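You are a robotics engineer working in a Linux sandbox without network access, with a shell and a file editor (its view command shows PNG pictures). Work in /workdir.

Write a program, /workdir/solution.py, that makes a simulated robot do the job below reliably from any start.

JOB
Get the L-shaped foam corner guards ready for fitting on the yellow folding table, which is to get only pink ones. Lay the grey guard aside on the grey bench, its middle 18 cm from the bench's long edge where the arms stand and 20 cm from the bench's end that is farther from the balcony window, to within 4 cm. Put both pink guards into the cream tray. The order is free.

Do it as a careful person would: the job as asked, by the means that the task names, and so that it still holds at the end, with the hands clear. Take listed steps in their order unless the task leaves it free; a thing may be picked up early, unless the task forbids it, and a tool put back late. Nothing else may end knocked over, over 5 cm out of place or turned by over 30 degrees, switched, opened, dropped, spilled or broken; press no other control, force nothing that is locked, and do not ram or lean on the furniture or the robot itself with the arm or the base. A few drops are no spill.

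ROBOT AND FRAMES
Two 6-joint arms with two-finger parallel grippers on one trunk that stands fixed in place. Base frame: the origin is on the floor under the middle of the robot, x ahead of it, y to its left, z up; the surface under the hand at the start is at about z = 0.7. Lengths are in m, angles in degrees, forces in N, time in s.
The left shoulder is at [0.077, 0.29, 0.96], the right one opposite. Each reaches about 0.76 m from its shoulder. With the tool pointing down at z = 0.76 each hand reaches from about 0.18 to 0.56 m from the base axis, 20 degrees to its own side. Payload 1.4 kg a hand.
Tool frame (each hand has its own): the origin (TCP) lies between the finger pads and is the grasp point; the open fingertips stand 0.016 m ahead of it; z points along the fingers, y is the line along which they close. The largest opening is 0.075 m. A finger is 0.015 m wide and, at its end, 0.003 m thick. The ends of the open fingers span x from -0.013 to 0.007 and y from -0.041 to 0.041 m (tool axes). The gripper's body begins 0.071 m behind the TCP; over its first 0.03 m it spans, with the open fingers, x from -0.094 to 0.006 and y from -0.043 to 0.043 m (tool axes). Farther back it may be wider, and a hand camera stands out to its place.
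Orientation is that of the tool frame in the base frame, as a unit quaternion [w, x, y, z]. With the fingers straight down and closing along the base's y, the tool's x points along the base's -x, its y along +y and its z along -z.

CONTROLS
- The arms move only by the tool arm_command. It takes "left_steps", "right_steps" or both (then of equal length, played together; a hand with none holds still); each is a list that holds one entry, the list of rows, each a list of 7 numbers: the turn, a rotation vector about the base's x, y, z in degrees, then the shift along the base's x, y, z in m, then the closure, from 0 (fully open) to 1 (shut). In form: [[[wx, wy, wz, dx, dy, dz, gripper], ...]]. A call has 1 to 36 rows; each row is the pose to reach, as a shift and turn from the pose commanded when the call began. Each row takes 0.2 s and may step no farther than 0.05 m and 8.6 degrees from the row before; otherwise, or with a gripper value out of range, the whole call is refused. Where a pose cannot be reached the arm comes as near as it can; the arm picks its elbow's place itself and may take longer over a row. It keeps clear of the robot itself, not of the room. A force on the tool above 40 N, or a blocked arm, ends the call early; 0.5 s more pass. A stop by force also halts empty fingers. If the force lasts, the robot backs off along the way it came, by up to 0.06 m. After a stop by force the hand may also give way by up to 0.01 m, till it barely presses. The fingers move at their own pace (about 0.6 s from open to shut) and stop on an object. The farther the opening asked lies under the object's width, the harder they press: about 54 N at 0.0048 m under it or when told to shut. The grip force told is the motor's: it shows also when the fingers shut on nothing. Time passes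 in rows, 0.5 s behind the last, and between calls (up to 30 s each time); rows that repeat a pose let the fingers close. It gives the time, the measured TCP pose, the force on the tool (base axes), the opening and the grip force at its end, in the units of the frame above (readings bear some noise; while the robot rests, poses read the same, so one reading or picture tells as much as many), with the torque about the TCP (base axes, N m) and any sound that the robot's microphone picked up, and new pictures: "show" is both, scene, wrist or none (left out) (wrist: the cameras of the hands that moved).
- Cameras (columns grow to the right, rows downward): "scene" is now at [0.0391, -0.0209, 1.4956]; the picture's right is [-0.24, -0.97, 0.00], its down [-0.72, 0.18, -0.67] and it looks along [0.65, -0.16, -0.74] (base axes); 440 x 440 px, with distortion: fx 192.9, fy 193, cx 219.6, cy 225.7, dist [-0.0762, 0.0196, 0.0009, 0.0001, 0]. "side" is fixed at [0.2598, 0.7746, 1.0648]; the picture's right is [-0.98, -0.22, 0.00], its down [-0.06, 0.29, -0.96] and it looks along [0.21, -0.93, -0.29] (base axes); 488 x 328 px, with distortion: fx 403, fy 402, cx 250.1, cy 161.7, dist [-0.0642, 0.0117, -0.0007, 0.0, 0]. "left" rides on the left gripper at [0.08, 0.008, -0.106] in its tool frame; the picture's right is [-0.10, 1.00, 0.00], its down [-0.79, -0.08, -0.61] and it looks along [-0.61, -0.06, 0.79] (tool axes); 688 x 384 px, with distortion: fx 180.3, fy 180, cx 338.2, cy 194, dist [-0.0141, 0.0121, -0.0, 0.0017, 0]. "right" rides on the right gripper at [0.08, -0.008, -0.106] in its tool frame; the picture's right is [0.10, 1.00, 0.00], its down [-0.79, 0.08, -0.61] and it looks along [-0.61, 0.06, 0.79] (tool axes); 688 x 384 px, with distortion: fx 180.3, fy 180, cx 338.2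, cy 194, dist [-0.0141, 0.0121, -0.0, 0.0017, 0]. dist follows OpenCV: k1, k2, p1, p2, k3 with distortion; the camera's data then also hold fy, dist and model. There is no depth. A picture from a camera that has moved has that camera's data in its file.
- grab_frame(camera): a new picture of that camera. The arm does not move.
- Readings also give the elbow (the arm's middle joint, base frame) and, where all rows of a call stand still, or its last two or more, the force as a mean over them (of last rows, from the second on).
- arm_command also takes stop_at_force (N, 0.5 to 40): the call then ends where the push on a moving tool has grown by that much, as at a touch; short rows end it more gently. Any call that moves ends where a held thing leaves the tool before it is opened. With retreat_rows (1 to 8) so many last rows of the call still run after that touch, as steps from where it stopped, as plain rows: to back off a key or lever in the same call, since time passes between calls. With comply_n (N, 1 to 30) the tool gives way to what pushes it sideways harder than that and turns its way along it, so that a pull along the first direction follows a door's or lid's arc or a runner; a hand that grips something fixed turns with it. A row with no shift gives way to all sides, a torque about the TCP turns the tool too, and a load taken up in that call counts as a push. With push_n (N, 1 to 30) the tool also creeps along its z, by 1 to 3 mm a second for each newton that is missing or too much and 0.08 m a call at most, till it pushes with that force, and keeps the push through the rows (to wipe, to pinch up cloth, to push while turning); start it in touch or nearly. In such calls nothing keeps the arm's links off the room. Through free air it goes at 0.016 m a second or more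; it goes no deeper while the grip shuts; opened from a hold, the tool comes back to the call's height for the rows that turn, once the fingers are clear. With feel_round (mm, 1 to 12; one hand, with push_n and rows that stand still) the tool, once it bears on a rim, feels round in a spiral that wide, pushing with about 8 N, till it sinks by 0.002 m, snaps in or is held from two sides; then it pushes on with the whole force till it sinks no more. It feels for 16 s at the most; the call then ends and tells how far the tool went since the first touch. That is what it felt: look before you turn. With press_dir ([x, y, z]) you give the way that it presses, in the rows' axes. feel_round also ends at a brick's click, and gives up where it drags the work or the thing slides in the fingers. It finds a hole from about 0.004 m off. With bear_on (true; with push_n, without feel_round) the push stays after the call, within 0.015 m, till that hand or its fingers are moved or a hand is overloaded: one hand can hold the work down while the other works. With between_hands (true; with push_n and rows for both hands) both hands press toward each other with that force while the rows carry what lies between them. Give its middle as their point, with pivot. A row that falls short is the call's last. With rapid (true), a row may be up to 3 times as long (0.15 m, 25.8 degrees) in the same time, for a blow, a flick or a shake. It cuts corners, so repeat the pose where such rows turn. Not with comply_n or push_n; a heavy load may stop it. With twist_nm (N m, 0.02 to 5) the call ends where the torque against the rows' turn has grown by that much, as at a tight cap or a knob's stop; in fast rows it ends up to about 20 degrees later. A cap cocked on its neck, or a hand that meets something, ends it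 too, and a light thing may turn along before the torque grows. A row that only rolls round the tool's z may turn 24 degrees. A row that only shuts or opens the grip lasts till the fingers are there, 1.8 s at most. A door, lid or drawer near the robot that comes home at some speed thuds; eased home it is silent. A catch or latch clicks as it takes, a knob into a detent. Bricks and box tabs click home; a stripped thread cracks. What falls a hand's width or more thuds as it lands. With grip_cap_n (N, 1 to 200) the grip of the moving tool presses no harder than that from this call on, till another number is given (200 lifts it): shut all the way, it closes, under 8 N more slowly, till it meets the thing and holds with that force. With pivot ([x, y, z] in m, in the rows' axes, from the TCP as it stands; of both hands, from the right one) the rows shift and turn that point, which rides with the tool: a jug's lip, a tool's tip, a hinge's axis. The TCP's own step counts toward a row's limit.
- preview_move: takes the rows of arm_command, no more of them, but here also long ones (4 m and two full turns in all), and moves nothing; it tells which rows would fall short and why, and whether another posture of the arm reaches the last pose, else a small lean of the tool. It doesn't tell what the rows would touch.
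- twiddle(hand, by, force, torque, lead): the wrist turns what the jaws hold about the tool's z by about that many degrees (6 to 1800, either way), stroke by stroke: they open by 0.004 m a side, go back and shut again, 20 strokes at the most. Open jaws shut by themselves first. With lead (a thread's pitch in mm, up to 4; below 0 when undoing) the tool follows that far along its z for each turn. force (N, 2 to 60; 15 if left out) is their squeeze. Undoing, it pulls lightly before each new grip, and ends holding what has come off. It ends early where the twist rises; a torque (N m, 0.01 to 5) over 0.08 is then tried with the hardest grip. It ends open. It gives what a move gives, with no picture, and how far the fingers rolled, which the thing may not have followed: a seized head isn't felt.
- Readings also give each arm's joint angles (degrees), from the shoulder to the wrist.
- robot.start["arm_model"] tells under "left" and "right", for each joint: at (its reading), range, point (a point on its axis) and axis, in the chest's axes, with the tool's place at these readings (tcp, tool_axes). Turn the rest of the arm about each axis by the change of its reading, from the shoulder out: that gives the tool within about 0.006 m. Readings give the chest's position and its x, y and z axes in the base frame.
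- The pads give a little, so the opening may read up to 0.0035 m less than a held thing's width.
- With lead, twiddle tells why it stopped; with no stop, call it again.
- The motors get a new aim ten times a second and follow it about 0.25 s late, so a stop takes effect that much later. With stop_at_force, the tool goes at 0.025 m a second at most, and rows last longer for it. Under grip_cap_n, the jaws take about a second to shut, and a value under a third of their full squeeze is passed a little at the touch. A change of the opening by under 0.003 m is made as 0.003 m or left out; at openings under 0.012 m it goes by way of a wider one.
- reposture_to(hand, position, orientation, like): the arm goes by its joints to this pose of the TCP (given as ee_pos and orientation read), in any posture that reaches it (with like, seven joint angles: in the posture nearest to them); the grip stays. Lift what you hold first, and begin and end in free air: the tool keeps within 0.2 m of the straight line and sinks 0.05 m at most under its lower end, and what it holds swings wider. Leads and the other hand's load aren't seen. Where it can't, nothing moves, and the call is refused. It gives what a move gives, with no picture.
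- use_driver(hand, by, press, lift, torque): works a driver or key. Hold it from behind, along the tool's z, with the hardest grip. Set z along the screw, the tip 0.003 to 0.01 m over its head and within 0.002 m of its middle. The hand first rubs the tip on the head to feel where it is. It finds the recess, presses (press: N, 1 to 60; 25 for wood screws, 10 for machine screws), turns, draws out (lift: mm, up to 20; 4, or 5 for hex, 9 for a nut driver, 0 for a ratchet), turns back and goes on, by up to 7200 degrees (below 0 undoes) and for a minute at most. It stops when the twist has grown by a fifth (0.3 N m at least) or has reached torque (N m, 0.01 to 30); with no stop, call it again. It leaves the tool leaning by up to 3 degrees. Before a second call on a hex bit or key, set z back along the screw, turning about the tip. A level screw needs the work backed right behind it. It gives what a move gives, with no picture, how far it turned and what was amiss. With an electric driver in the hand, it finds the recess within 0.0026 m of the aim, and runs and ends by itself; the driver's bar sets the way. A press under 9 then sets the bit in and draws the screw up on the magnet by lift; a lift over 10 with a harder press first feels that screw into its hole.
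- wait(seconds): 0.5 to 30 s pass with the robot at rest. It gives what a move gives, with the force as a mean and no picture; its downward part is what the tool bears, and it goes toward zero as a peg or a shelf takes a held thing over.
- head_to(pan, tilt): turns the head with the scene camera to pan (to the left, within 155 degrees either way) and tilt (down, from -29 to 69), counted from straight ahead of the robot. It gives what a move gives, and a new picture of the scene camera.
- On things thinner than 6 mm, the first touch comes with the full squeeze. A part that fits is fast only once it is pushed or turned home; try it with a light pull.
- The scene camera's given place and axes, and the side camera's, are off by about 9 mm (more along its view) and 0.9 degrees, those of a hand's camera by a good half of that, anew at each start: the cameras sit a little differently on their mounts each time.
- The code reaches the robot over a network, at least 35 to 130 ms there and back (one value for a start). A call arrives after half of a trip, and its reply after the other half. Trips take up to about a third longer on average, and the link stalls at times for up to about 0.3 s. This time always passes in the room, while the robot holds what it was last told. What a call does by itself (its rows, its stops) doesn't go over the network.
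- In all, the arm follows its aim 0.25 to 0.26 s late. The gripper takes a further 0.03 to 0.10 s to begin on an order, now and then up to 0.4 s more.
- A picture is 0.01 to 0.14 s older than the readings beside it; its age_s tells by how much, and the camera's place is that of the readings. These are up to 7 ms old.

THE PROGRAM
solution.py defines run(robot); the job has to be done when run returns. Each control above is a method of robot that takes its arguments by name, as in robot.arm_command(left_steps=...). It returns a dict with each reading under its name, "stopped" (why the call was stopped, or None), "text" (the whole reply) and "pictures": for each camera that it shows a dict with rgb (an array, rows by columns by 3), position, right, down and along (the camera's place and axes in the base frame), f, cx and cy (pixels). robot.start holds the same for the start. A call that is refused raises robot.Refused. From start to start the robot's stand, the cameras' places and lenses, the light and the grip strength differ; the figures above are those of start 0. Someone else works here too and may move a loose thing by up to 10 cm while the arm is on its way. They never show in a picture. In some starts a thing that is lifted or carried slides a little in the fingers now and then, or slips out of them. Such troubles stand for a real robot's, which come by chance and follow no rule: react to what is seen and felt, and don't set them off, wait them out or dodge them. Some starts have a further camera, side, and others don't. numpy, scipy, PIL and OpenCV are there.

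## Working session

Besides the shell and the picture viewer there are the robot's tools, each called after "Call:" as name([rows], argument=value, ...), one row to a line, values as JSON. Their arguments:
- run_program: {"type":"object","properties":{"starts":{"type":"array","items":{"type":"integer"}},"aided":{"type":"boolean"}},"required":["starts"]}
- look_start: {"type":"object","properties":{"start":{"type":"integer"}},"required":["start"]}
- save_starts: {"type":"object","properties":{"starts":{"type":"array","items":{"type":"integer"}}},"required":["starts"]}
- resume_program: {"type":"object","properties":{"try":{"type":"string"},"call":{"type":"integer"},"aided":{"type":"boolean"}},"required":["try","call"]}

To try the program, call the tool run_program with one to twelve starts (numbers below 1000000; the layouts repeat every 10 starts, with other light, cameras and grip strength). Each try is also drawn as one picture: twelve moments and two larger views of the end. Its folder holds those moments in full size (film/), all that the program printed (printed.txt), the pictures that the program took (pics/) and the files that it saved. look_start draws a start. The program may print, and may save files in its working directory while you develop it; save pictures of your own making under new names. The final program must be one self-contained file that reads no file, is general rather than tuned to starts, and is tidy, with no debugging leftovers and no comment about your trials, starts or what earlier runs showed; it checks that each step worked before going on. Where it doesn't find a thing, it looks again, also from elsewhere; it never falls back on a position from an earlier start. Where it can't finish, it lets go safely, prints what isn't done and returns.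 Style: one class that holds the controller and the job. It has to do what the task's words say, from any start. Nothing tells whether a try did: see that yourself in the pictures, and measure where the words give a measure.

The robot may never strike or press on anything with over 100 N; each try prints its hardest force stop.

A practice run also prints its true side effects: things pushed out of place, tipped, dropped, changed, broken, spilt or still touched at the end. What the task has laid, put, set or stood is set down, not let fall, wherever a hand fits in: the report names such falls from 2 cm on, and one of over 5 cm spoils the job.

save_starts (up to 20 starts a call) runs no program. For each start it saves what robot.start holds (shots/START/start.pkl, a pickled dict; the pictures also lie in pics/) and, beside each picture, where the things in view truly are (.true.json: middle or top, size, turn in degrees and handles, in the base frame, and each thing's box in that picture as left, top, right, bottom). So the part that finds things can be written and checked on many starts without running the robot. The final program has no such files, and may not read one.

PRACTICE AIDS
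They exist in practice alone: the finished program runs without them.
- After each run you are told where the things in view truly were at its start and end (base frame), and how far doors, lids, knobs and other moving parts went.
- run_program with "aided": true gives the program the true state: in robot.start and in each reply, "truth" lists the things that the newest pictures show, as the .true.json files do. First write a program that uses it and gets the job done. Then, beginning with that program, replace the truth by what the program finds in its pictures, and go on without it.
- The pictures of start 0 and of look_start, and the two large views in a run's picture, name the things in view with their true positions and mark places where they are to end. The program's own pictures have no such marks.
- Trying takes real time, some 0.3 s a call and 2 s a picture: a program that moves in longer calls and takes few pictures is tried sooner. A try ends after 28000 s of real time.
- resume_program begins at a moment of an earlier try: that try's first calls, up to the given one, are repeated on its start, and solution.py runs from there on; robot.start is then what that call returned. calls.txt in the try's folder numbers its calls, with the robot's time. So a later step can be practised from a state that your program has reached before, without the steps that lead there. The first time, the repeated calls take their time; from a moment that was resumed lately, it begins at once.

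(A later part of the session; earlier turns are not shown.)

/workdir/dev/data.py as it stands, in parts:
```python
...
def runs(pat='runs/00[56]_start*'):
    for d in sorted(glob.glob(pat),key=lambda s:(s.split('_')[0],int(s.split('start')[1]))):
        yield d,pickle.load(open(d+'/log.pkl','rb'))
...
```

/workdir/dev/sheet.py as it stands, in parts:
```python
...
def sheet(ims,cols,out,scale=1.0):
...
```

```bash
cd /workdir && ls -la . dev runs && cat dev/ctrl.py
```

```text
.:
total 48
drwxr-xr-x  8 agent agent  4096 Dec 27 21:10 .
drwxr-xr-x 22 root  root   4096 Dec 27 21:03 ..
drwxr-xr-x  2 agent agent  4096 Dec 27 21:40 dev
drwxr-xr-x  2 agent agent  4096 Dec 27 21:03 pics
drwxr-xr-x 29 agent agent  4096 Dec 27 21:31 runs
drwxr-xr-x 22 agent agent  4096 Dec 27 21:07 shots
-rw-r--r--  1 agent agent 15552 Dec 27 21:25 solution.py
drwxr-xr-x  3 agent agent  4096 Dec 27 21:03 start0
drwxr-xr-x  2 agent agent  4096 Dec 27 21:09 view

dev:
total 84
drwxr-xr-x 2 agent agent  4096 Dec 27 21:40 .
drwxr-xr-x 8 agent agent  4096 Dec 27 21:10 ..
-rw-r--r-- 1 agent agent 15552 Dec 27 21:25 ctrl.py
-rw-r--r-- 1 agent agent   799 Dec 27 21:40 data.py
-rw-r--r-- 1 agent agent  2169 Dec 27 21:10 kin.py
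-rw-r--r-- 1 agent agent   605 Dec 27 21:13 sheet.py
-rw-r--r-- 1 agent agent  1161 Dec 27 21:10 t1.py
-rw-r--r-- 1 agent agent   680 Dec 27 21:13 t2.py
-rw-r--r-- 1 agent agent  4188 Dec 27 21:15 t3.py
-rw-r--r-- 1 agent agent  1123 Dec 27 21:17 t4.py
-rw-r--r-- 1 agent agent  1205 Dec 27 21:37 t5.py
-rw-r--r-- 1 agent agent   713 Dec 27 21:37 t6.py
-rw-r--r-- 1 agent agent   976 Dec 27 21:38 t7.py
-rw-r--r-- 1 agent agent  1063 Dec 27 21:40 t8.py
-rw-r--r-- 1 agent agent 12035 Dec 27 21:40 vis.py

runs:
total 116
drwxr-xr-x 29 agent agent 4096 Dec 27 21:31 .
drwxr-xr-x  8 agent agent 4096 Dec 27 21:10 ..
drwxr-xr-x  3 agent agent 4096 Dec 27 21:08 002_start1
drwxr-xr-x  4 agent agent 4096 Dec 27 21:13 003_start0
drwxr-xr-x  4 agent agent 4096 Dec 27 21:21 004_start1
drwxr-xr-x  4 agent agent 4096 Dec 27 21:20 004_start10
drwxr-xr-x  4 agent agent 4096 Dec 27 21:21 004_start11
drwxr-xr-x  4 agent agent 4096 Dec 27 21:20 004_start12
drwxr-xr-x  4 agent agent 4096 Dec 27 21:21 004_start2
drwxr-xr-x  4 agent agent 4096 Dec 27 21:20 004_start3
drwxr-xr-x  4 agent agent 4096 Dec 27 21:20 004_start4
drwxr-xr-x  4 agent agent 4096 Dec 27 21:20 004_start5
drwxr-xr-x  4 agent agent 4096 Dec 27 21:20 004_start6
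drwxr-xr-x  4 agent agent 4096 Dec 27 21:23 004_start7
drwxr-xr-x  4 agent agent 4096 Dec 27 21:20 004_start8
drwxr-xr-x  4 agent agent 4096 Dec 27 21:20 004_start9
drwxr-xr-x  4 agent agent 4096 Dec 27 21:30 005_start5
drwxr-xr-x  4 agent agent 4096 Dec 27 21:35 006_start1
drwxr-xr-x  4 agent agent 4096 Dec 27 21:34 006_start10
drwxr-xr-x  4 agent agent 4096 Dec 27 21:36 006_start11
drwxr-xr-x  4 agent agent 4096 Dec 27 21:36 006_start12
drwxr-xr-x  4 agent agent 4096 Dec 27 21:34 006_start13
drwxr-xr-x  4 agent agent 4096 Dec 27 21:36 006_start14
drwxr-xr-x  4 agent agent 4096 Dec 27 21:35 006_start2
drwxr-xr-x  4 agent agent 4096 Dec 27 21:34 006_start3
drwxr-xr-x  4 agent agent 4096 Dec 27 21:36 006_start4
drwxr-xr-x  4 agent agent 4096 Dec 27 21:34 006_start6
drwxr-xr-x  4 agent agent 4096 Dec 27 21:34 006_start8
drwxr-xr-x  4 agent agent 4096 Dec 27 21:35 006_start9
import pickle
import cv2
import numpy as np
from scipy.spatial.transform import Rotation

UP = np.array([0.0, 0.0, 1.0])
TOP = 0.70
BENCH = np.array([0.29, 1.21])
TRAY = np.array([0.17, 0.19])
RIM = 0.035
APEX, LEG, WIDE, TALL = -0.0392, 0.0657, 0.0348, 0.034
GRIP_AT = np.array([0.0106, 0.0252])
GRIP_Z = 0.022
FULL_OPEN, PICK_OPEN, DROP_OPEN = 0.075, 0.066, 0.046
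HOVER = 0.07
LEANS = np.radians([10, 15, 20, 25, 30])


class Job:
    def __init__(self, robot):
        self.robot = robot
        self.reading = robot.start
        self.aim = {h: self.pose(h) for h in ("left", "right")}
        self.gap = {h: FULL_OPEN for h in self.aim}
        self.arms = {h: self.arm_geometry(robot.start, h) for h in self.aim}
        self.log = []
        self.truth = {}

    @staticmethod
    def to_world(pose, points):
        pose = np.asarray(pose)
        c, s = np.cos(pose[..., 2, None]), np.sin(pose[..., 2, None])
        x, y = points[..., 0], points[..., 1]
        return np.stack([pose[..., 0, None] + c * x - s * y, pose[..., 1, None] + s * x + c * y], -1)

    @staticmethod
    def to_local(pose, points):
        c, s = np.cos(pose[2]), np.sin(pose[2])
        return (points - pose[:2]) @ np.array([[c, -s], [s, c]])

    @classmethod
    def box_distance(cls, pose, size, points):
        d = np.abs(cls.to_local(pose, points)) - np.asarray(size) / 2
        return np.linalg.norm(np.maximum(d, 0), axis=-1) + np.minimum(d.max(-1), 0)

    @staticmethod
    def on_leg(leg, along, inward):
        along, inward = np.broadcast_arrays(along, inward)
        return np.stack([APEX + (along + inward) / np.sqrt(2), leg * (along - inward) / np.sqrt(2)], -1)

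    @classmethod
    def guard_distance(cls, pose, points):
        local = cls.to_local(pose, points)
        return np.minimum(*[cls.box_distance(np.r_[cls.on_leg(leg, LEG / 2, WIDE / 2), leg * np.pi / 4], (LEG, WIDE), local) for leg in (1, -1)])

    @classmethod
    def outline(cls):
        return np.vstack([cls.on_leg(leg, [0.006, 0.026, 0.046, LEG, LEG, LEG], [0, 0, 0, 0, WIDE / 2, WIDE]) for leg in (1, -1)])

    @classmethod
    def fingers(cls, leg, gap):
        along, side = np.meshgrid([0.038, 0.053, 0.068], [-gap / 2 - 0.007, -gap / 2, gap / 2, gap / 2 + 0.007])
        return cls.on_leg(leg, along.ravel(), WIDE / 2 + side.ravel())

    @staticmethod
    def tool_axes(heading, lean):
        heading, lean = np.broadcast_arrays(heading, lean)
        ahead = np.stack([np.cos(heading), np.sin(heading), np.zeros(heading.shape)], -1)
        c, s = np.cos(lean)[..., None], np.sin(lean)[..., None]
        return np.stack([-c * ahead - s * UP, np.cross(UP, ahead), s * ahead - c * UP], -1)

    def grip_pose(self, pose, grip):
        _, leg, flip, lean = grip
        xy = self.to_world(pose, (GRIP_AT * [1, leg])[None])[..., 0, :]
        place = np.concatenate([xy, np.full(xy.shape[:-1] + (1,), TOP + GRIP_Z)], -1)
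        return place, self.tool_axes(pose[..., 2] + leg * np.pi / 4 + flip * np.pi, lean)

    @staticmethod
    def arm_geometry(start, hand):
        model = start["arm_model"][hand]
        point = np.array(model["point"]) + start["chest position"]
        axis = np.array(model["axis"])
        wrist = point[5] + axis[5] * ((point[6] - point[5]) @ axis[5])
        fore, link = point[4] - point[3], wrist - point[4]
        bend = np.arccos(fore @ link / np.linalg.norm(fore) / np.linalg.norm(link))
        return dict(
            base=np.r_[point[0, :2], point[1, 2]], shoulder=np.linalg.norm(point[1, :2] - point[0, :2]),
            upper=np.linalg.norm(point[3] - point[1]), fore=np.linalg.norm(fore), link=np.linalg.norm(link),
            wrist=np.array(model["tool_axes"]) @ (wrist - start["chest position"] - model["tcp"]),
            bend=bend + np.radians(model["range"][4][1] - model["at"][4]), roll=np.radians(model["range"][6][1]))

    def reach_margin(self, hand, place, axes):
        arm = self.arms[hand]
        wrist = place + axes @ arm["wrist"] - arm["base"]
        radius = np.linalg.norm(wrist[..., :2], axis=-1)
        out = wrist * [1, 1, 0] / radius[..., None]
        pitch = np.arctan2(axes[..., 2, 2], (axes[..., 2] * out).sum(-1))
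        ahead = radius - arm["shoulder"] - arm["link"] * np.cos(pitch)
        rise = wrist[..., 2] - arm["link"] * np.sin(pitch)
        span = np.hypot(ahead, rise)
        corner = np.arccos(np.clip((span ** 2 + arm["fore"] ** 2 - arm["upper"] ** 2) / (2 * span * arm["fore"]), -1, 1))
        bend = np.arctan2(rise, ahead) - corner - pitch
        side = np.cross(UP, out)
        roll = np.arctan2((axes[..., 0] * side).sum(-1), (axes[..., 1] * side).sum(-1))
        return np.minimum.reduce([arm["upper"] + arm["fore"] - 0.006 - span, 0.15 * (arm["bend"] - bend), 0.1 * (arm["roll"] - np.abs(roll)), span - 0.2])

    def grip_margin(self, pose, grip):
        place, axes = self.grip_pose(pose, grip)
        return np.minimum(self.reach_margin(grip[0], place, axes), self.reach_margin(grip[0], place + HOVER * UP, axes))

    def pose(self, hand):
        w, x, y, z = self.reading[hand + "_orientation"]
        return np.array(self.reading[hand + "_ee_pos"]), Rotation.from_quat([x, y, z, w]).as_matrix()

    def record(self, tag, reply):
        self.log.append((tag, dict(reply), {h: a for h, a in self.aim.items()}))
        return reply

    def move(self, hand, path, step=0.035, tag="", **options):
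        origin, facing = self.aim[hand]
        closure = 1 - self.gap[hand] / FULL_OPEN
        rows, place, axes = [], origin, facing
        for next_place, next_axes in path:
            turn = Rotation.from_matrix(next_axes @ axes.T).as_rotvec()
            count = int(max(1, np.ceil(np.linalg.norm(next_place - place) / step), np.ceil(np.degrees(np.linalg.norm(turn)) / 7)))
            for share in np.arange(1, count + 1) / count:
                total = Rotation.from_rotvec(share * turn) * Rotation.from_matrix(axes @ facing.T)
                rows.append([*total.as_rotvec(degrees=True), *(place + share * (next_place - place) - origin), closure])
            place, axes = next_place, next_axes
        rows = np.array(rows + rows[-1:]).tolist()
        self.reading = self.robot.arm_command(**{hand + "_steps": [rows]}, **options)
        self.aim[hand] = self.pose(hand) if self.reading["stopped"] else (place, axes)
        self.record(tag, self.reading)
        r = self.reading
        print(f"{r['t']:6.1f} {tag:8s}{hand:6s}", np.round(self.pose(hand)[0], 4), "off", np.round(1000 * (self.pose(hand)[0] - place), 1), np.round(Rotation.from_matrix(self.pose(hand)[1] @ axes.T).as_rotvec(degrees=True), 1), r[hand + "_force"], r[hand + "_opening"], r[hand + "_grip_force"], r["stopped"] or "")
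        extra = [l for l in r["text"].split("\n") if not l.startswith(("t:", "left_", "right_", "chest", "head")) and "joints allow" not in l]
        if extra: print("     TEXT", extra)
        return not self.reading["stopped"]

    def shift_to(self, hand, place, step=0.015, **options):
        aim, axes = self.aim[hand]
        return self.move(hand, [(aim + place - self.pose(hand)[0], axes)], step, **options)

    def set_gap(self, hand, gap, **options):
        self.gap[hand] = gap
        return self.move(hand, [self.aim[hand]] * 2, **options)

    def park(self, hand):
        side = 1 if hand == "left" else -1
        home = np.array([0.22, side * 0.55, 0.95])
        if np.linalg.norm(self.aim[hand][0] - home) > 0.01:
            place, axes = self.aim[hand]
            path = [(home, self.tool_axes(side * np.radians(55), np.radians(15)))]
            if place[2] < 0.83:
                base = self.arms[hand]["base"]
                path.insert(0, (np.r_[place[:2] + 0.12 * (base - place)[:2], 0.84], axes))
            self.move(hand, path, 0.045, tag="park")

    def clearance(self, poses, points, others):
        spots = self.to_world(poses, points)
        gaps = [np.abs(self.box_distance(self.tray, TRAY, spots))]
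        gaps += [self.guard_distance(other, spots) for other in others]
        return np.minimum.reduce(gaps).min(-1)

    @staticmethod
    def pose_grid(frame, xs, ys, turns=24):
        grid = np.stack(np.meshgrid(xs, ys, np.arange(turns) * 2 * np.pi / turns), -1).reshape(-1, 3)
        return np.c_[Job.to_world(frame, grid[:, :2]), grid[:, 2] + frame[2]]

    def tray_spots(self, others):
        poses = self.pose_grid(self.tray, np.arange(-0.045, 0.046, 0.005), np.arange(-0.055, 0.056, 0.005))
        room = self.clearance(poses, self.outline(), others)
        inside = self.box_distance(self.tray, TRAY, self.to_world(poses, self.outline())).max(-1) < 0
        keep = inside & (room > 0.004)
        merit = np.minimum(room, 0.015) * 4
        if not any(self.in_tray(o) for o in others):
            merit = merit + 0.6 * np.linalg.norm(poses[:, :2] - self.tray[:2], axis=1)
        else:
            merit = merit + np.minimum(room, 0.03)
        return poses[keep], merit[keep]

    def bench_spots(self, poses, others):
        rim = self.to_world(poses, self.outline())
        room = np.minimum.reduce([self.clearance(poses, self.outline(), others), self.box_distance(self.tray, TRAY, rim).min(-1), -self.box_distance(self.bench, BENCH, rim).max(-1) - 0.015])
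        return poses[room > 0.005], room[room > 0.005]

    def goal(self):
        return self.to_world(self.bench, (np.array([0.18, 0.20]) - BENCH / 2)[None])[0]

    def goal_spots(self, others):
        offsets = np.arange(-0.025, 0.026, 0.005)
        poses, room = self.bench_spots(self.pose_grid(np.r_[self.goal(), self.bench[2]], offsets, offsets), others)
        miss = np.linalg.norm(poses[:, :2] - self.goal(), axis=1)
        return poses[miss < 0.027], (2 * np.minimum(room, 0.015) - 2 * miss)[miss < 0.027]

    def in_tray(self, pose):
        return self.box_distance(self.tray, TRAY, self.to_world(pose, self.outline())).max() < 0.008

    def ease(self, poses, grip, gap, others):
        reach = self.grip_margin(poses, grip)
        room = self.clearance(poses, self.fingers(grip[1], gap), others)
        return np.where(reach > 0, np.minimum(reach, 0.025) + 2 * np.minimum(room, 0.012), -np.inf)

    def best_spot(self, spots, grip, others, turn_from):
        poses, merit = spots
        if not len(poses):
            return -np.inf, None
        score = merit + self.ease(poses, grip, DROP_OPEN, others) - 0.004 * np.abs(np.angle(np.exp(1j * (poses[:, 2] - turn_from))))
        return score.max(), poses[score.argmax()]

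    def plan(self, guard, spots, others):
        grips = [(hand, leg, flip, lean) for hand in self.arms for leg in (1, -1) for flip in (0, 1) for lean in LEANS]
        picks = {g: self.ease(guard, g, PICK_OPEN, others) - 0.01 * g[3] - 0.005 * g[2] for g in grips}
        picks = {g: s for g, s in picks.items() if np.isfinite(s)}
        finish = {g: self.best_spot(spots, g, others, guard[2]) for g in grips}
        direct = [(picks[g] + finish[g][0], g, finish[g][1]) for g in picks if np.isfinite(finish[g][0])]
        best = max(direct, key=lambda o: o[0], default=None)
        poses, room = self.bench_spots(self.pose_grid(self.bench, np.arange(-0.09, 0.091, 0.015), np.arange(-0.5, 0.5, 0.02), 12), others)
        top = max(s for s, _ in finish.values())
        if not np.isfinite(top) or not picks:
            return None
        onward = np.max([self.ease(poses, g, PICK_OPEN, others) + finish[g][0] - 0.01 * g[3] - 0.005 * g[2] for g in grips if np.isfinite(finish[g][0])], 0)
        if best and best[0] > onward.max() - 0.035:
            return best[1], best[2], True
        stops = poses, onward + np.minimum(room, 0.04) - 0.02 * np.linalg.norm(poses[:, :2] - guard[:2], axis=1)
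        relay = [(picks[g] + s, g, spot) for g in picks for s, spot in [self.best_spot(stops, g, others, guard[2])] if np.isfinite(s)]
        if relay:
            return *max(relay, key=lambda o: o[0])[1:], False
        return (best[1], best[2], True) if best else None

    def read_truth(self, reply):
        self.pinks = []
        for t in reply["truth"]:
            if "yaw" not in t: continue
            c = t.get("centre") or t["top"]
            pose = np.array([c[0], c[1], np.radians(t["yaw"] + 90)])
            if t["name"] == "grey bench": self.bench = pose
            if t["name"] == "guard tray": self.tray = pose
            if t["name"] == "corner guard": self.pinks.append(pose)
            if t["name"] == "spare corner guard": self.grey = pose
            if "guard" in t["name"]: print("    ", t["name"], c, t["yaw"], t["tilt"])

    def force(self):
        f = float(np.random.default_rng().choice([5, 8, 12, 20]))
        print("FORCE", f)
        return f

    def survey(self):
        for hand in self.arms:
            self.park(hand)
        self.reading = self.record("survey", self.robot.head_to(pan=-8, tilt=55))
        self.read_truth(self.reading)

    def transfer(self, guard, grip, spot, name):
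        hand = grip[0]
        print("PLAN", name, np.round(guard, 3), grip, np.round(spot, 3))
        place, axes = self.grip_pose(guard, grip)
        back = self.arms[hand]["base"] - place
        back = back * [1, 1, 0] / np.linalg.norm(back[:2])
        self.gap[hand] = PICK_OPEN
        self.move(hand, [(place + 0.12 * UP + 0.05 * back, axes)], 0.045, tag="high", show="wrist")
        self.move(hand, [(place + HOVER * UP + 0.015 * back, axes)], 0.03, tag="hover", show="both")
        self.read_truth(self.reading)
        now = min(self.pinks + [self.grey], key=lambda g: np.linalg.norm(g[:2] - guard[:2]))
        if np.linalg.norm(now[:2] - guard[:2]) > 0.01:
            print("MOVED")
            return
        self.shift_to(hand, place + 0.035 * UP, tag="near", show="wrist")
        self.shift_to(hand, place, tag="down", show="wrist")
        self.set_gap(hand, 0, grip_cap_n=self.force(), tag="shut")
        self.move(hand, [(place + 0.065 * UP, axes)], 0.02, tag="lift", show="wrist")
        if self.reading[hand + "_opening"] < 0.008:
            print("EMPTY"); self.set_gap(hand, PICK_OPEN); return
        there, facing = self.grip_pose(spot, grip)
        self.move(hand, [(there + 0.065 * UP, facing)], 0.03, tag="over", show="both")
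        self.read_truth(self.reading)
        if self.reading[hand + "_opening"] < 0.008:
            print("LOST"); self.set_gap(hand, PICK_OPEN); return
        self.shift_to(hand, there + 0.03 * UP, tag="lower")
        self.shift_to(hand, there + 0.001 * UP, tag="set")
        self.set_gap(hand, DROP_OPEN, tag="open")
        self.move(hand, [(self.aim[hand][0] + 0.07 * UP, facing)], 0.02, tag="off", show="wrist")

    def run(self):
        for _ in range(9):
            self.survey()
            jobs = [] if np.linalg.norm(self.grey[:2] - self.goal()) < 0.025 else [("grey", self.grey, self.goal_spots)]
            jobs += [("pink", p, self.tray_spots) for p in sorted(self.pinks, key=lambda p: np.linalg.norm(p[:2] - self.tray[:2])) if not self.in_tray(p)]
            if not jobs:
                break
            name, guard, spots = jobs[0]
            others = [g for g in self.pinks + [self.grey] if g is not guard]
            plan = self.plan(guard, spots(others), others)
            self.transfer(guard, plan[0], plan[1], name)
        self.record("extra", self.robot.head_to(pan=-30, tilt=52))


def run(robot):
    import sys
    sys.stdout = open("debug.txt", "w", buffering=1)
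    job = Job(robot)
    try:
        job.run()
    finally:
        pickle.dump([("start", dict(robot.start), None)] + job.log, open("log.pkl", "wb"))
```

```bash
cd /workdir && cat dev/vis.py && cat dev/data.py && cat dev/t8.py && cat dev/sheet.py
```

```text
import cv2
import numpy as np
from scipy import ndimage
from scipy.optimize import least_squares
from scipy.spatial.transform import Rotation
from ctrl import *

SECTION = np.array([[34.8, 27.2], [27, 34], [17.2, 33.6], [9.3, 30.7], [2.8, 25.3], [0, 17], [1, 7.6], [7.5, 0.2], [17.2, 0], [22.4, 8]]) / 1000
LIGHT, RED, YELLOW = np.array([1, 1, 1]) / 3, np.array([1, -1, 0]), np.array([0, 1, -1])


class Vis(Job):
    @staticmethod
    def make_view(picture):
        lens = np.array([[picture["f"], 0, picture["cx"]], [0, picture.get("fy", picture["f"]), picture["cy"]], [0, 0, 1]])
        rgb = picture["rgb"].astype(np.float32) + 6
        rgb = cv2.undistort(rgb, lens, np.array(picture.get("dist", np.zeros(5)), float))
        seen = cv2.erode((rgb.min(2) > 5.9).astype(np.uint8), np.ones((5, 5)), borderValue=0).astype(np.float32)
        return dict(rgb=np.maximum(rgb, 6), seen=seen, lens=lens, eye=np.array(picture["position"], float), pivot=np.array(picture["position"], float),
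                    axes=np.array([picture["right"], picture["down"], picture["along"]], float).T)

    @staticmethod
    def project(view, points):
        local = (points - view["eye"]) @ view["axes"]
        return (local / np.maximum(local[..., 2:], 1e-3)) @ view["lens"][:2].T

    @staticmethod
    def sample(image, pixels):
        pixels = np.clip(pixels, -1e4, 1e4).astype(np.float32)
        return cv2.remap(image, pixels, None, cv2.INTER_LINEAR)

    @staticmethod
    def cast(view, points, height):
        eye = view["eye"]
        return eye[:2] + (points - eye)[:, :2] * ((height - eye[2]) / (points[:, 2:] - eye[2]))

    @classmethod
    def guard_shape(cls):
        inward, height = np.tile(SECTION, (2, 1)).T
        along = np.r_[np.maximum(SECTION[:, 0], 0.0097), np.full(len(SECTION), LEG)]
        return [np.c_[cls.on_leg(leg, along, inward), height] for leg in (1, -1)]

    @staticmethod
    def tray_shape():
        return [np.array([[x * TRAY[0] / 2, y * TRAY[1] / 2, z] for x in (-1, 1) for y in (-1, 1) for z in (0, RIM)])]

    @classmethod
    def stand(cls, pose, points):
        return np.c_[cls.to_world(pose, points), points[:, 2] + TOP]

    def silhouette(self, view, shape, pose, grow=0):
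        mask = np.zeros(view["seen"].shape, np.uint8)
        for part in shape:
            corners = np.clip(self.project(view, self.stand(pose, part)), -5000, 5000)
            cv2.fillConvexPoly(mask, cv2.convexHull(np.int32(np.round(corners))), 1)
        return cv2.dilate(mask, np.ones((2 * grow + 1,) * 2)) > 0

    def search(self, view, shape, feature, usable, frame, span, turns, floor, cell=0.003, band=0.012):
        height = TOP + TALL / 2
        radius = int((np.linalg.norm(shape[0][:, :2], axis=1).max() + 0.04) / cell)
        count = (np.asarray(span) / cell).astype(int)
        grid = np.stack(np.meshgrid(*[np.arange(-n - radius, n + radius + 1) * cell for n in count]), -1)
        pixels = self.project(view, np.dstack([self.to_world(frame, grid), np.full(grid.shape[:2], height)]))
        weight = self.sample(np.float32(usable * view["seen"]), pixels)
        value = self.sample(np.float32(feature), pixels)
        value -= np.sum(value * weight) / (weight.sum() + 1e-6)
        layers = weight, weight * value, weight * value ** 2
        best = -1.0, None
        for turn in turns:
            inner = np.zeros((2 * radius + 1,) * 2, np.uint8)
            for part in shape:
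                shadow = self.to_local(frame, self.cast(view, self.stand(frame + [0, 0, turn], part), height))
                cv2.fillConvexPoly(inner, cv2.convexHull(np.int32((shadow / cell + radius) * 16)), 1, shift=4)
            inner = cv2.erode(inner, np.ones((2, 2))) if False else inner
            ring = (cv2.distanceTransform(1 - inner, cv2.DIST_L2, 5) < band / cell) & (inner == 0)
            stats = []
            for region in (np.float32(inner), np.float32(ring)):
                share, first, second = [cv2.matchTemplate(layer, region / region.sum(), cv2.TM_CCORR) for layer in layers]
                mean = first / (share + 1e-4)
                stats.append((share, mean, np.maximum(second / (share + 1e-4) - mean ** 2, 0)))
            step = stats[0][1] - stats[1][1]
            score = step / np.sqrt(step ** 2 + 2 * (stats[0][2] + stats[1][2]) + floor ** 2)
            score *= np.clip(stats[0][0] / 0.6, 0, 1) * np.clip(stats[1][0] / 0.35, 0, 1)
            row, column = np.unravel_index(score.argmax(), score.shape)
            if score[row, column] > best[0]:
                spot = self.to_world(frame, (np.array([[column, row]]) - count) * cell)[0]
                best = float(score[row, column]), np.r_[spot, frame[2] + turn]
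        return best

    def contour(self, view, shape, pose, spacing):
        shadows = [np.float32(self.cast(view, self.stand(pose, part), TOP)) for part in shape]
        points, tangents = [], []
        for index, part in enumerate(shape):
            ring = cv2.convexHull(shadows[index], clockwise=False, returnPoints=False).ravel()
            loop = part[np.r_[ring, ring[0]]]
            lengths = np.linalg.norm(np.diff(loop, axis=0), axis=1) + 1e-9
            ends = np.cumsum(lengths)
            at = np.arange(spacing / 2, ends[-1], spacing)
            edge = np.searchsorted(ends, at)
            along = (loop[edge + 1] - loop[edge]) / lengths[edge, None]
            spots = loop[edge + 1] - along * (ends[edge] - at)[:, None]
            keep = np.ones(len(spots), bool)
            for other in shadows[:index] + shadows[index + 1:]:
                hull = cv2.convexHull(other)
                keep &= [cv2.pointPolygonTest(hull, tuple(map(float, p)), True) < -0.001 for p in self.cast(view, self.stand(pose, spots), TOP)]
            points.append(spots[keep])
            tangents.append(along[keep])
        return np.vstack(points), np.vstack(tangents)

    def edges(self, view, points, tangents, tint, shade, reach, usable):
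        pixels = self.project(view, points)
        along = self.project(view, points + 1e-4 * tangents) - pixels
        along /= np.linalg.norm(along, axis=1, keepdims=True) + 1e-9
        normal = along[:, ::-1] * [-1, 1]
        offsets = np.arange(-reach - 2, reach + 2.1, 0.5)
        line = pixels[:, None] + offsets[:, None] * normal[:, None]
        colours = np.mean([self.sample(view["rgb"], line + k * along[:, None]) for k in (-2, -1, 0, 1, 2)], 0)
        slope = -ndimage.gaussian_filter1d(colours, 1.6, axis=1, order=1, mode="nearest") * 2 / colours.mean(1, keepdims=True)
        strength = np.maximum((slope * np.asarray(tint)[..., None, :]).sum(-1), 0) + shade * np.abs(slope @ LIGHT)
        strength = strength * (self.sample(np.float32(usable * view["seen"]), line) > 0.99)
        peak = 4 + (strength * (1 - 0.5 * (offsets / (reach + 2)) ** 2))[:, 4:-4].argmax(1)
        before, top, after = (strength[np.arange(len(peak)), peak + k] for k in (-1, 0, 1))
        shift = np.clip(0.5 * (before - after) / (before - 2 * top + after - 1e-9), -1, 1)
        open_ = self.sample(np.float32(usable * view["seen"]), line[:, [len(offsets) // 2 - 4, len(offsets) // 2 + 4]]).min(1) > 0.99
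        trust = np.clip(top / 0.06, 0, 1) * (top >= np.maximum(before, after)) * open_
        return pixels + (offsets[peak] + 0.5 * shift)[:, None] * normal, normal, trust, open_

    def fit(self, view, contour, placed, spread, tint, shade, usable=1, reaches=(8, 6, 4, 2), start=None):
        state = np.zeros(len(spread)) if start is None else start / spread
        for reach in reaches:
            points, tangents = contour(state * spread)
            spots = placed(state * spread, points)
            found, normal, trust, open_ = self.edges(view, spots, (placed(state * spread, points + 1e-3 * tangents) - spots) * 1e3, tint, shade, reach, usable)

            def misses(state):
                return ((self.project(view, placed(state * spread, points)) - found) * normal).sum(1)

            for _ in range(4):
                miss = misses(state)
                slopes = np.stack([misses(state + 1e-3 * unit) - miss for unit in np.eye(len(state))], 1) * 1e3
                weight = trust / (1 + (miss / (0.25 * reach + 0.3)) ** 2) * min(1, 25 / max(open_.sum(), 1))
                state = state - np.linalg.solve(slopes.T @ (slopes * weight[:, None]) + np.eye(len(state)), slopes.T @ (weight * miss) + state)
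        return state * spread, float(np.sum(trust * (np.abs(misses(state)) < 1.5)) / max(open_.sum(), 0.4 * len(points)))

    def refine(self, view, shape, pose, tint, shade, usable=1, tilt=1e-6, rise=1e-6, reaches=(8, 6, 4, 2), spacing=0.003):
        def placed(change, points):
            spots = self.stand(pose + change[:3], points) + change[3] * UP
            return view["pivot"] + Rotation.from_rotvec([*change[4:], 0]).apply(spots - view["pivot"])

        change, quality = self.fit(view, lambda change: self.contour(view, shape, pose + change[:3], spacing), placed,
                                   np.array([0.03, 0.03, 0.3, rise, tilt, tilt]), tint, shade, usable, reaches)
        return quality, pose + change[:3], change[3:], placed, change

    @staticmethod
    def tone(view, mix, blur=0.8):
        return np.float32(np.log(cv2.GaussianBlur(view["rgb"], (0, 0), blur)) @ mix)

    def find_bench(self, view):
        cell, half = 0.004, 0.008
        ahead, across = np.arange(0.1, 1.0, cell), np.arange(-0.9, 0.45, cell)
        grid = np.stack(np.meshgrid(ahead, across, indexing="ij"), -1)
        yellow, light = self.tone(view, YELLOW), self.tone(view, LIGHT)
        wide, skip = int(round(BENCH[0] / cell)), 3

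        def flat(image, turn, spots):
            pixels = self.project(view, np.dstack([self.to_world([0, 0, turn], spots), np.full(spots.shape[:2], TOP)]))
            return self.sample(image, pixels), self.sample(view["seen"], pixels) > 0.99

        best = -np.inf, 0, 0
        for turn in np.radians(np.arange(-30, 30.1, 1)):
            tones, seen = flat(np.dstack([yellow, light]), turn, grid[:, across > -0.4][:, ::3])
            step = (tones[skip:] - tones[:-skip]) * (seen[skip:] & seen[:-skip])[..., None]
            near = np.clip(-step[..., 0], -0.06, 0.06).mean(1) / 0.06
            far = np.clip(step[..., 1], -0.3, 0.3).mean(1) / 0.3
            score = ndimage.maximum_filter1d(near, 7)[:-wide] + far[wide:]
            if score.max() > best[0]:
                best = score.max(), turn, score.argmax()
        score, turn, row = best
        row += skip // 2 + 1
        tones, seen = flat(yellow, turn, grid[row + 3:row + wide - 3])
        lanes = np.array([lane.mean(0) for lane in np.array_split(tones, 6)])
        steps = ndimage.correlate1d(lanes, np.r_[np.ones(6), 0, -np.ones(6)] / 6, axis=1, mode="nearest")
        steps = np.sort(steps, 0)[:3].mean(0) * (ndimage.minimum_filter1d(seen.min(0), 13))
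        end = steps.argmax()
        corner = np.r_[self.to_world([0, 0, turn], np.array([[ahead[row], across[end]]]))[0], turn]
        return score, steps[end], corner

    def fit_bench(self, view, corner):
        run, span = np.arange(0.03, 0.8, 0.015), np.arange(0.02, BENCH[0] - 0.015, 0.008)
        sides = [(np.c_[0 * run, run], [0, -1, 0], LIGHT + 0 * YELLOW), (np.c_[0 * run + BENCH[0], run], [0, 1, 0], -LIGHT), (np.c_[span, 0 * span], [1, 0, 0], -3 * YELLOW)]
        points = np.vstack([np.c_[line, np.zeros(len(line))] for line, _, _ in sides])
        tangents, tint = (np.vstack([np.tile(side[k], (len(side[0]), 1)) for side in sides]) for k in (1, 2))

        def placed(change, points):
            return self.stand(corner + change[:3], points * [1 + change[3], 1, 1] + change[4] * points[:, :1] * [0, 1, 0] + change[5] * points[:, :1] * points[:, 1:2] * [1, 0, 0])

        change, quality = self.fit(view, lambda _: (points, tangents), placed, np.array([0.03, 0.03, 0.1, 0.04, 0.03, 0.05]), tint, 0, reaches=(3, 2, 2))
        corner = corner + change[:3]
        return quality, np.r_[self.to_world(corner, BENCH[None] / 2)[0], corner[2]], change
import sys,glob,pickle,time; sys.path.insert(0,'dev')
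import numpy as np
np.set_printoptions(precision=3,suppress=True,linewidth=170)
class R: pass
def runs(pat='runs/00[56]_start*'):
    for d in sorted(glob.glob(pat),key=lambda s:(s.split('_')[0],int(s.split('start')[1]))):
        yield d,pickle.load(open(d+'/log.pkl','rb'))
def truth(r):
    T={'pink':[]}
    for t in r['truth']:
        if 'yaw' not in t: continue
        c=t.get('centre') or t['top']; p=np.array([c[0],c[1],np.radians(t['yaw']+90)])
        k={'grey bench':'bench','guard tray':'tray','corner guard':'pink','spare corner guard':'grey'}.get(t['name'])
        if k=='pink': T[k].append(p)
        elif k: T[k]=p
    return T
def diff(a,b):
    d=a-b; return np.r_[d[:2]*1000,np.degrees(np.angle(np.exp(1j*d[2])))].round(1)
from data import *
from vis import *
from sheet import sheet
ims=[]
for d,L in runs():
    r=R(); r.start=L[0][1]; j=Vis(r)
    S=[r for t,r,a in L if t=='survey']
    for r in (S[0],S[-1]):
        t0=time.time(); T=truth(r); v=j.make_view(r['pictures']['scene'])
        s1,s2,corner=j.find_bench(v); q,bench,ch=j.fit_bench(v,corner); j.bench=bench; g=j.goal(); j.bench=T['bench']; g0=j.goal()
        red=j.tone(v,RED); 
        pix=j.project(v,j.stand(bench,np.c_[np.random.rand(500,2)*BENCH-BENCH/2,np.zeros(500)]))[None]; ref=np.median(j.sample(red,pix))
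        pink=cv2.dilate(np.uint8(red-ref>0.1),np.ones((3,3)))>0
        st,tray=j.search(v,j.tray_shape(),j.tone(v,YELLOW),~pink,bench+[0,-0.1,0],[0.1,0.45],np.radians(np.arange(-90,90,6)),0.05,0.005,0.02)
        qt,tray2,*_=j.refine(v,j.tray_shape(),tray,3*YELLOW,0.3,~pink,reaches=(3,2,2),spacing=0.01)
        e=diff(tray2,T['tray'])
        print(d[5:],f'{s1:.2f} {s2:.3f} q{q:.2f}',ch[3:],'goal err',((g-g0)*1000).round(),f'tray {st:.2f} {qt:.2f}',diff(tray,T['tray']),e,round(time.time()-t0,2))
import pickle,sys,numpy as np,cv2
def sheet(ims,cols,out,scale=1.0):
    ims=[(t,cv2.resize(i,None,fx=scale,fy=scale,interpolation=cv2.INTER_CUBIC if scale>1 else cv2.INTER_AREA)) for t,i in ims]
    h=max(i.shape[0] for t,i in ims);w=max(i.shape[1] for t,i in ims)
    S=np.zeros((h*((len(ims)+cols-1)//cols),w*cols,3),np.uint8)
    for k,(t,i) in enumerate(ims):
        i=np.ascontiguousarray(i if i.ndim==3 else np.dstack([i]*3)).copy(); cv2.putText(i,str(t),(3,14),0,0.5,(255,255,0),1)
        S[(k//cols)*h:(k//cols)*h+i.shape[0],(k%cols)*w:(k%cols)*w+i.shape[1]]=i
    cv2.imwrite(out,S[...,::-1])
```

```bash
cd /workdir && python3 dev/t8.py
```

```text
005_start5 1.57 0.080 q0.94 [-0.003 -0.    -0.009] goal err [-10.  -1.] tray 0.63 0.57 [-9.6  8.9 -0.1] [-5.4  6.  -2. ] 0.22
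005_start5 1.59 0.089 q0.96 [-0.003  0.004 -0.009] goal err [-10.  -1.] tray 0.67 0.56 [-14.9 -76.5  -6.1] [ -7.6 -77.9  -2.2] 0.21
006_start1 1.45 0.059 q0.96 [-0.002  0.001 -0.011] goal err [ 2. -5.] tray 0.71 0.91 [ -4.6 -10.    0.3] [-0.1 -7.3  0.7] 0.21
006_start1 1.40 0.045 q0.92 [-0.003 -0.001 -0.008] goal err [ 2. -5.] tray 0.70 0.97 [-3.7 -6.5  0.3] [-0.5 -6.9 -0.2] 0.2
006_start2 1.42 0.057 q0.98 [ 0.003  0.002 -0.001] goal err [-6. 11.] tray 0.74 0.80 [-4.1  6.3 -0.3] [-0.2  9.3 -0.4] 0.2
006_start2 1.35 0.051 q0.95 [ 0.002 -0.007  0.001] goal err [-6. 12.] tray 0.75 0.81 [-6.   7.1 -0.3] [-2.8  9.9  0. ] 0.2/workdir/dev/vis.py:118: RuntimeWarning: invalid value encountered in divide
  slope = -ndimage.gaussian_filter1d(colours, 1.6, axis=1, order=1, mode="nearest") * 2 / colours.mean(1, keepdims=True)
/workdir/dev/vis.py:73: RuntimeWarning: invalid value encountered in cast
  cv2.fillConvexPoly(inner, cv2.convexHull(np.int32((shadow / cell + radius) * 16)), 1, shift=4)
/workdir/dev/vis.py:78: RuntimeWarning: invalid value encountered in divide
  share, first, second = [cv2.matchTemplate(layer, region / region.sum(), cv2.TM_CCORR) for layer in layers]
Traceback (most recent call last):
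  File "/workdir/dev/t8.py", line 15, in <module>
    qt,tray2,*_=j.refine(v,j.tray_shape(),tray,3*YELLOW,0.3,~pink,reaches=(3,2,2),spacing=0.01)
                ~~~~~~~~^^^^^^^^^^^^^^^^^^^^^^^^^^^^^^^^^^^^^^^^^^^^^^^^^^^^^^^^^^^^^^^^^^^^^^^
  File "/workdir/dev/vis.py", line 150, in refine
    change, quality = self.fit(view, lambda change: self.contour(view, shape, pose + change[:3], spacing), placed,
                      ~~~~~~~~^^^^^^^^^^^^^^^^^^^^^^^^^^^^^^^^^^^^^^^^^^^^^^^^^^^^^^^^^^^^^^^^^^^^^^^^^^^^^^^^^^^^
  File "/workdir/dev/vis.py", line 131, in fit
    points, tangents = contour(state * spread)
                       ~~~~~~~^^^^^^^^^^^^^^^^
  File "/workdir/dev/vis.py", line 150, in <lambda>
    change, quality = self.fit(view, lambda change: self.contour(view, shape, pose + change[:3], spacing), placed,
                                                                              ~~~~~^~~~~~~~~~~~
TypeError: unsupported operand type(s) for +: 'NoneType' and 'float'
```

```bash
cd /workdir && cat > dev/t9.py <<'E'
from data import *
from sheet import sheet
ims=[]
for d,L in runs():
    S=[r for t,r,a in L if t=='survey']
    ims.append((d[5:],S[0]['pictures']['scene']['rgb']))
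sheet(ims[:12],4,'view/s.png',1.0)
E
python3 dev/t9.py
```

```text
(no output)
```

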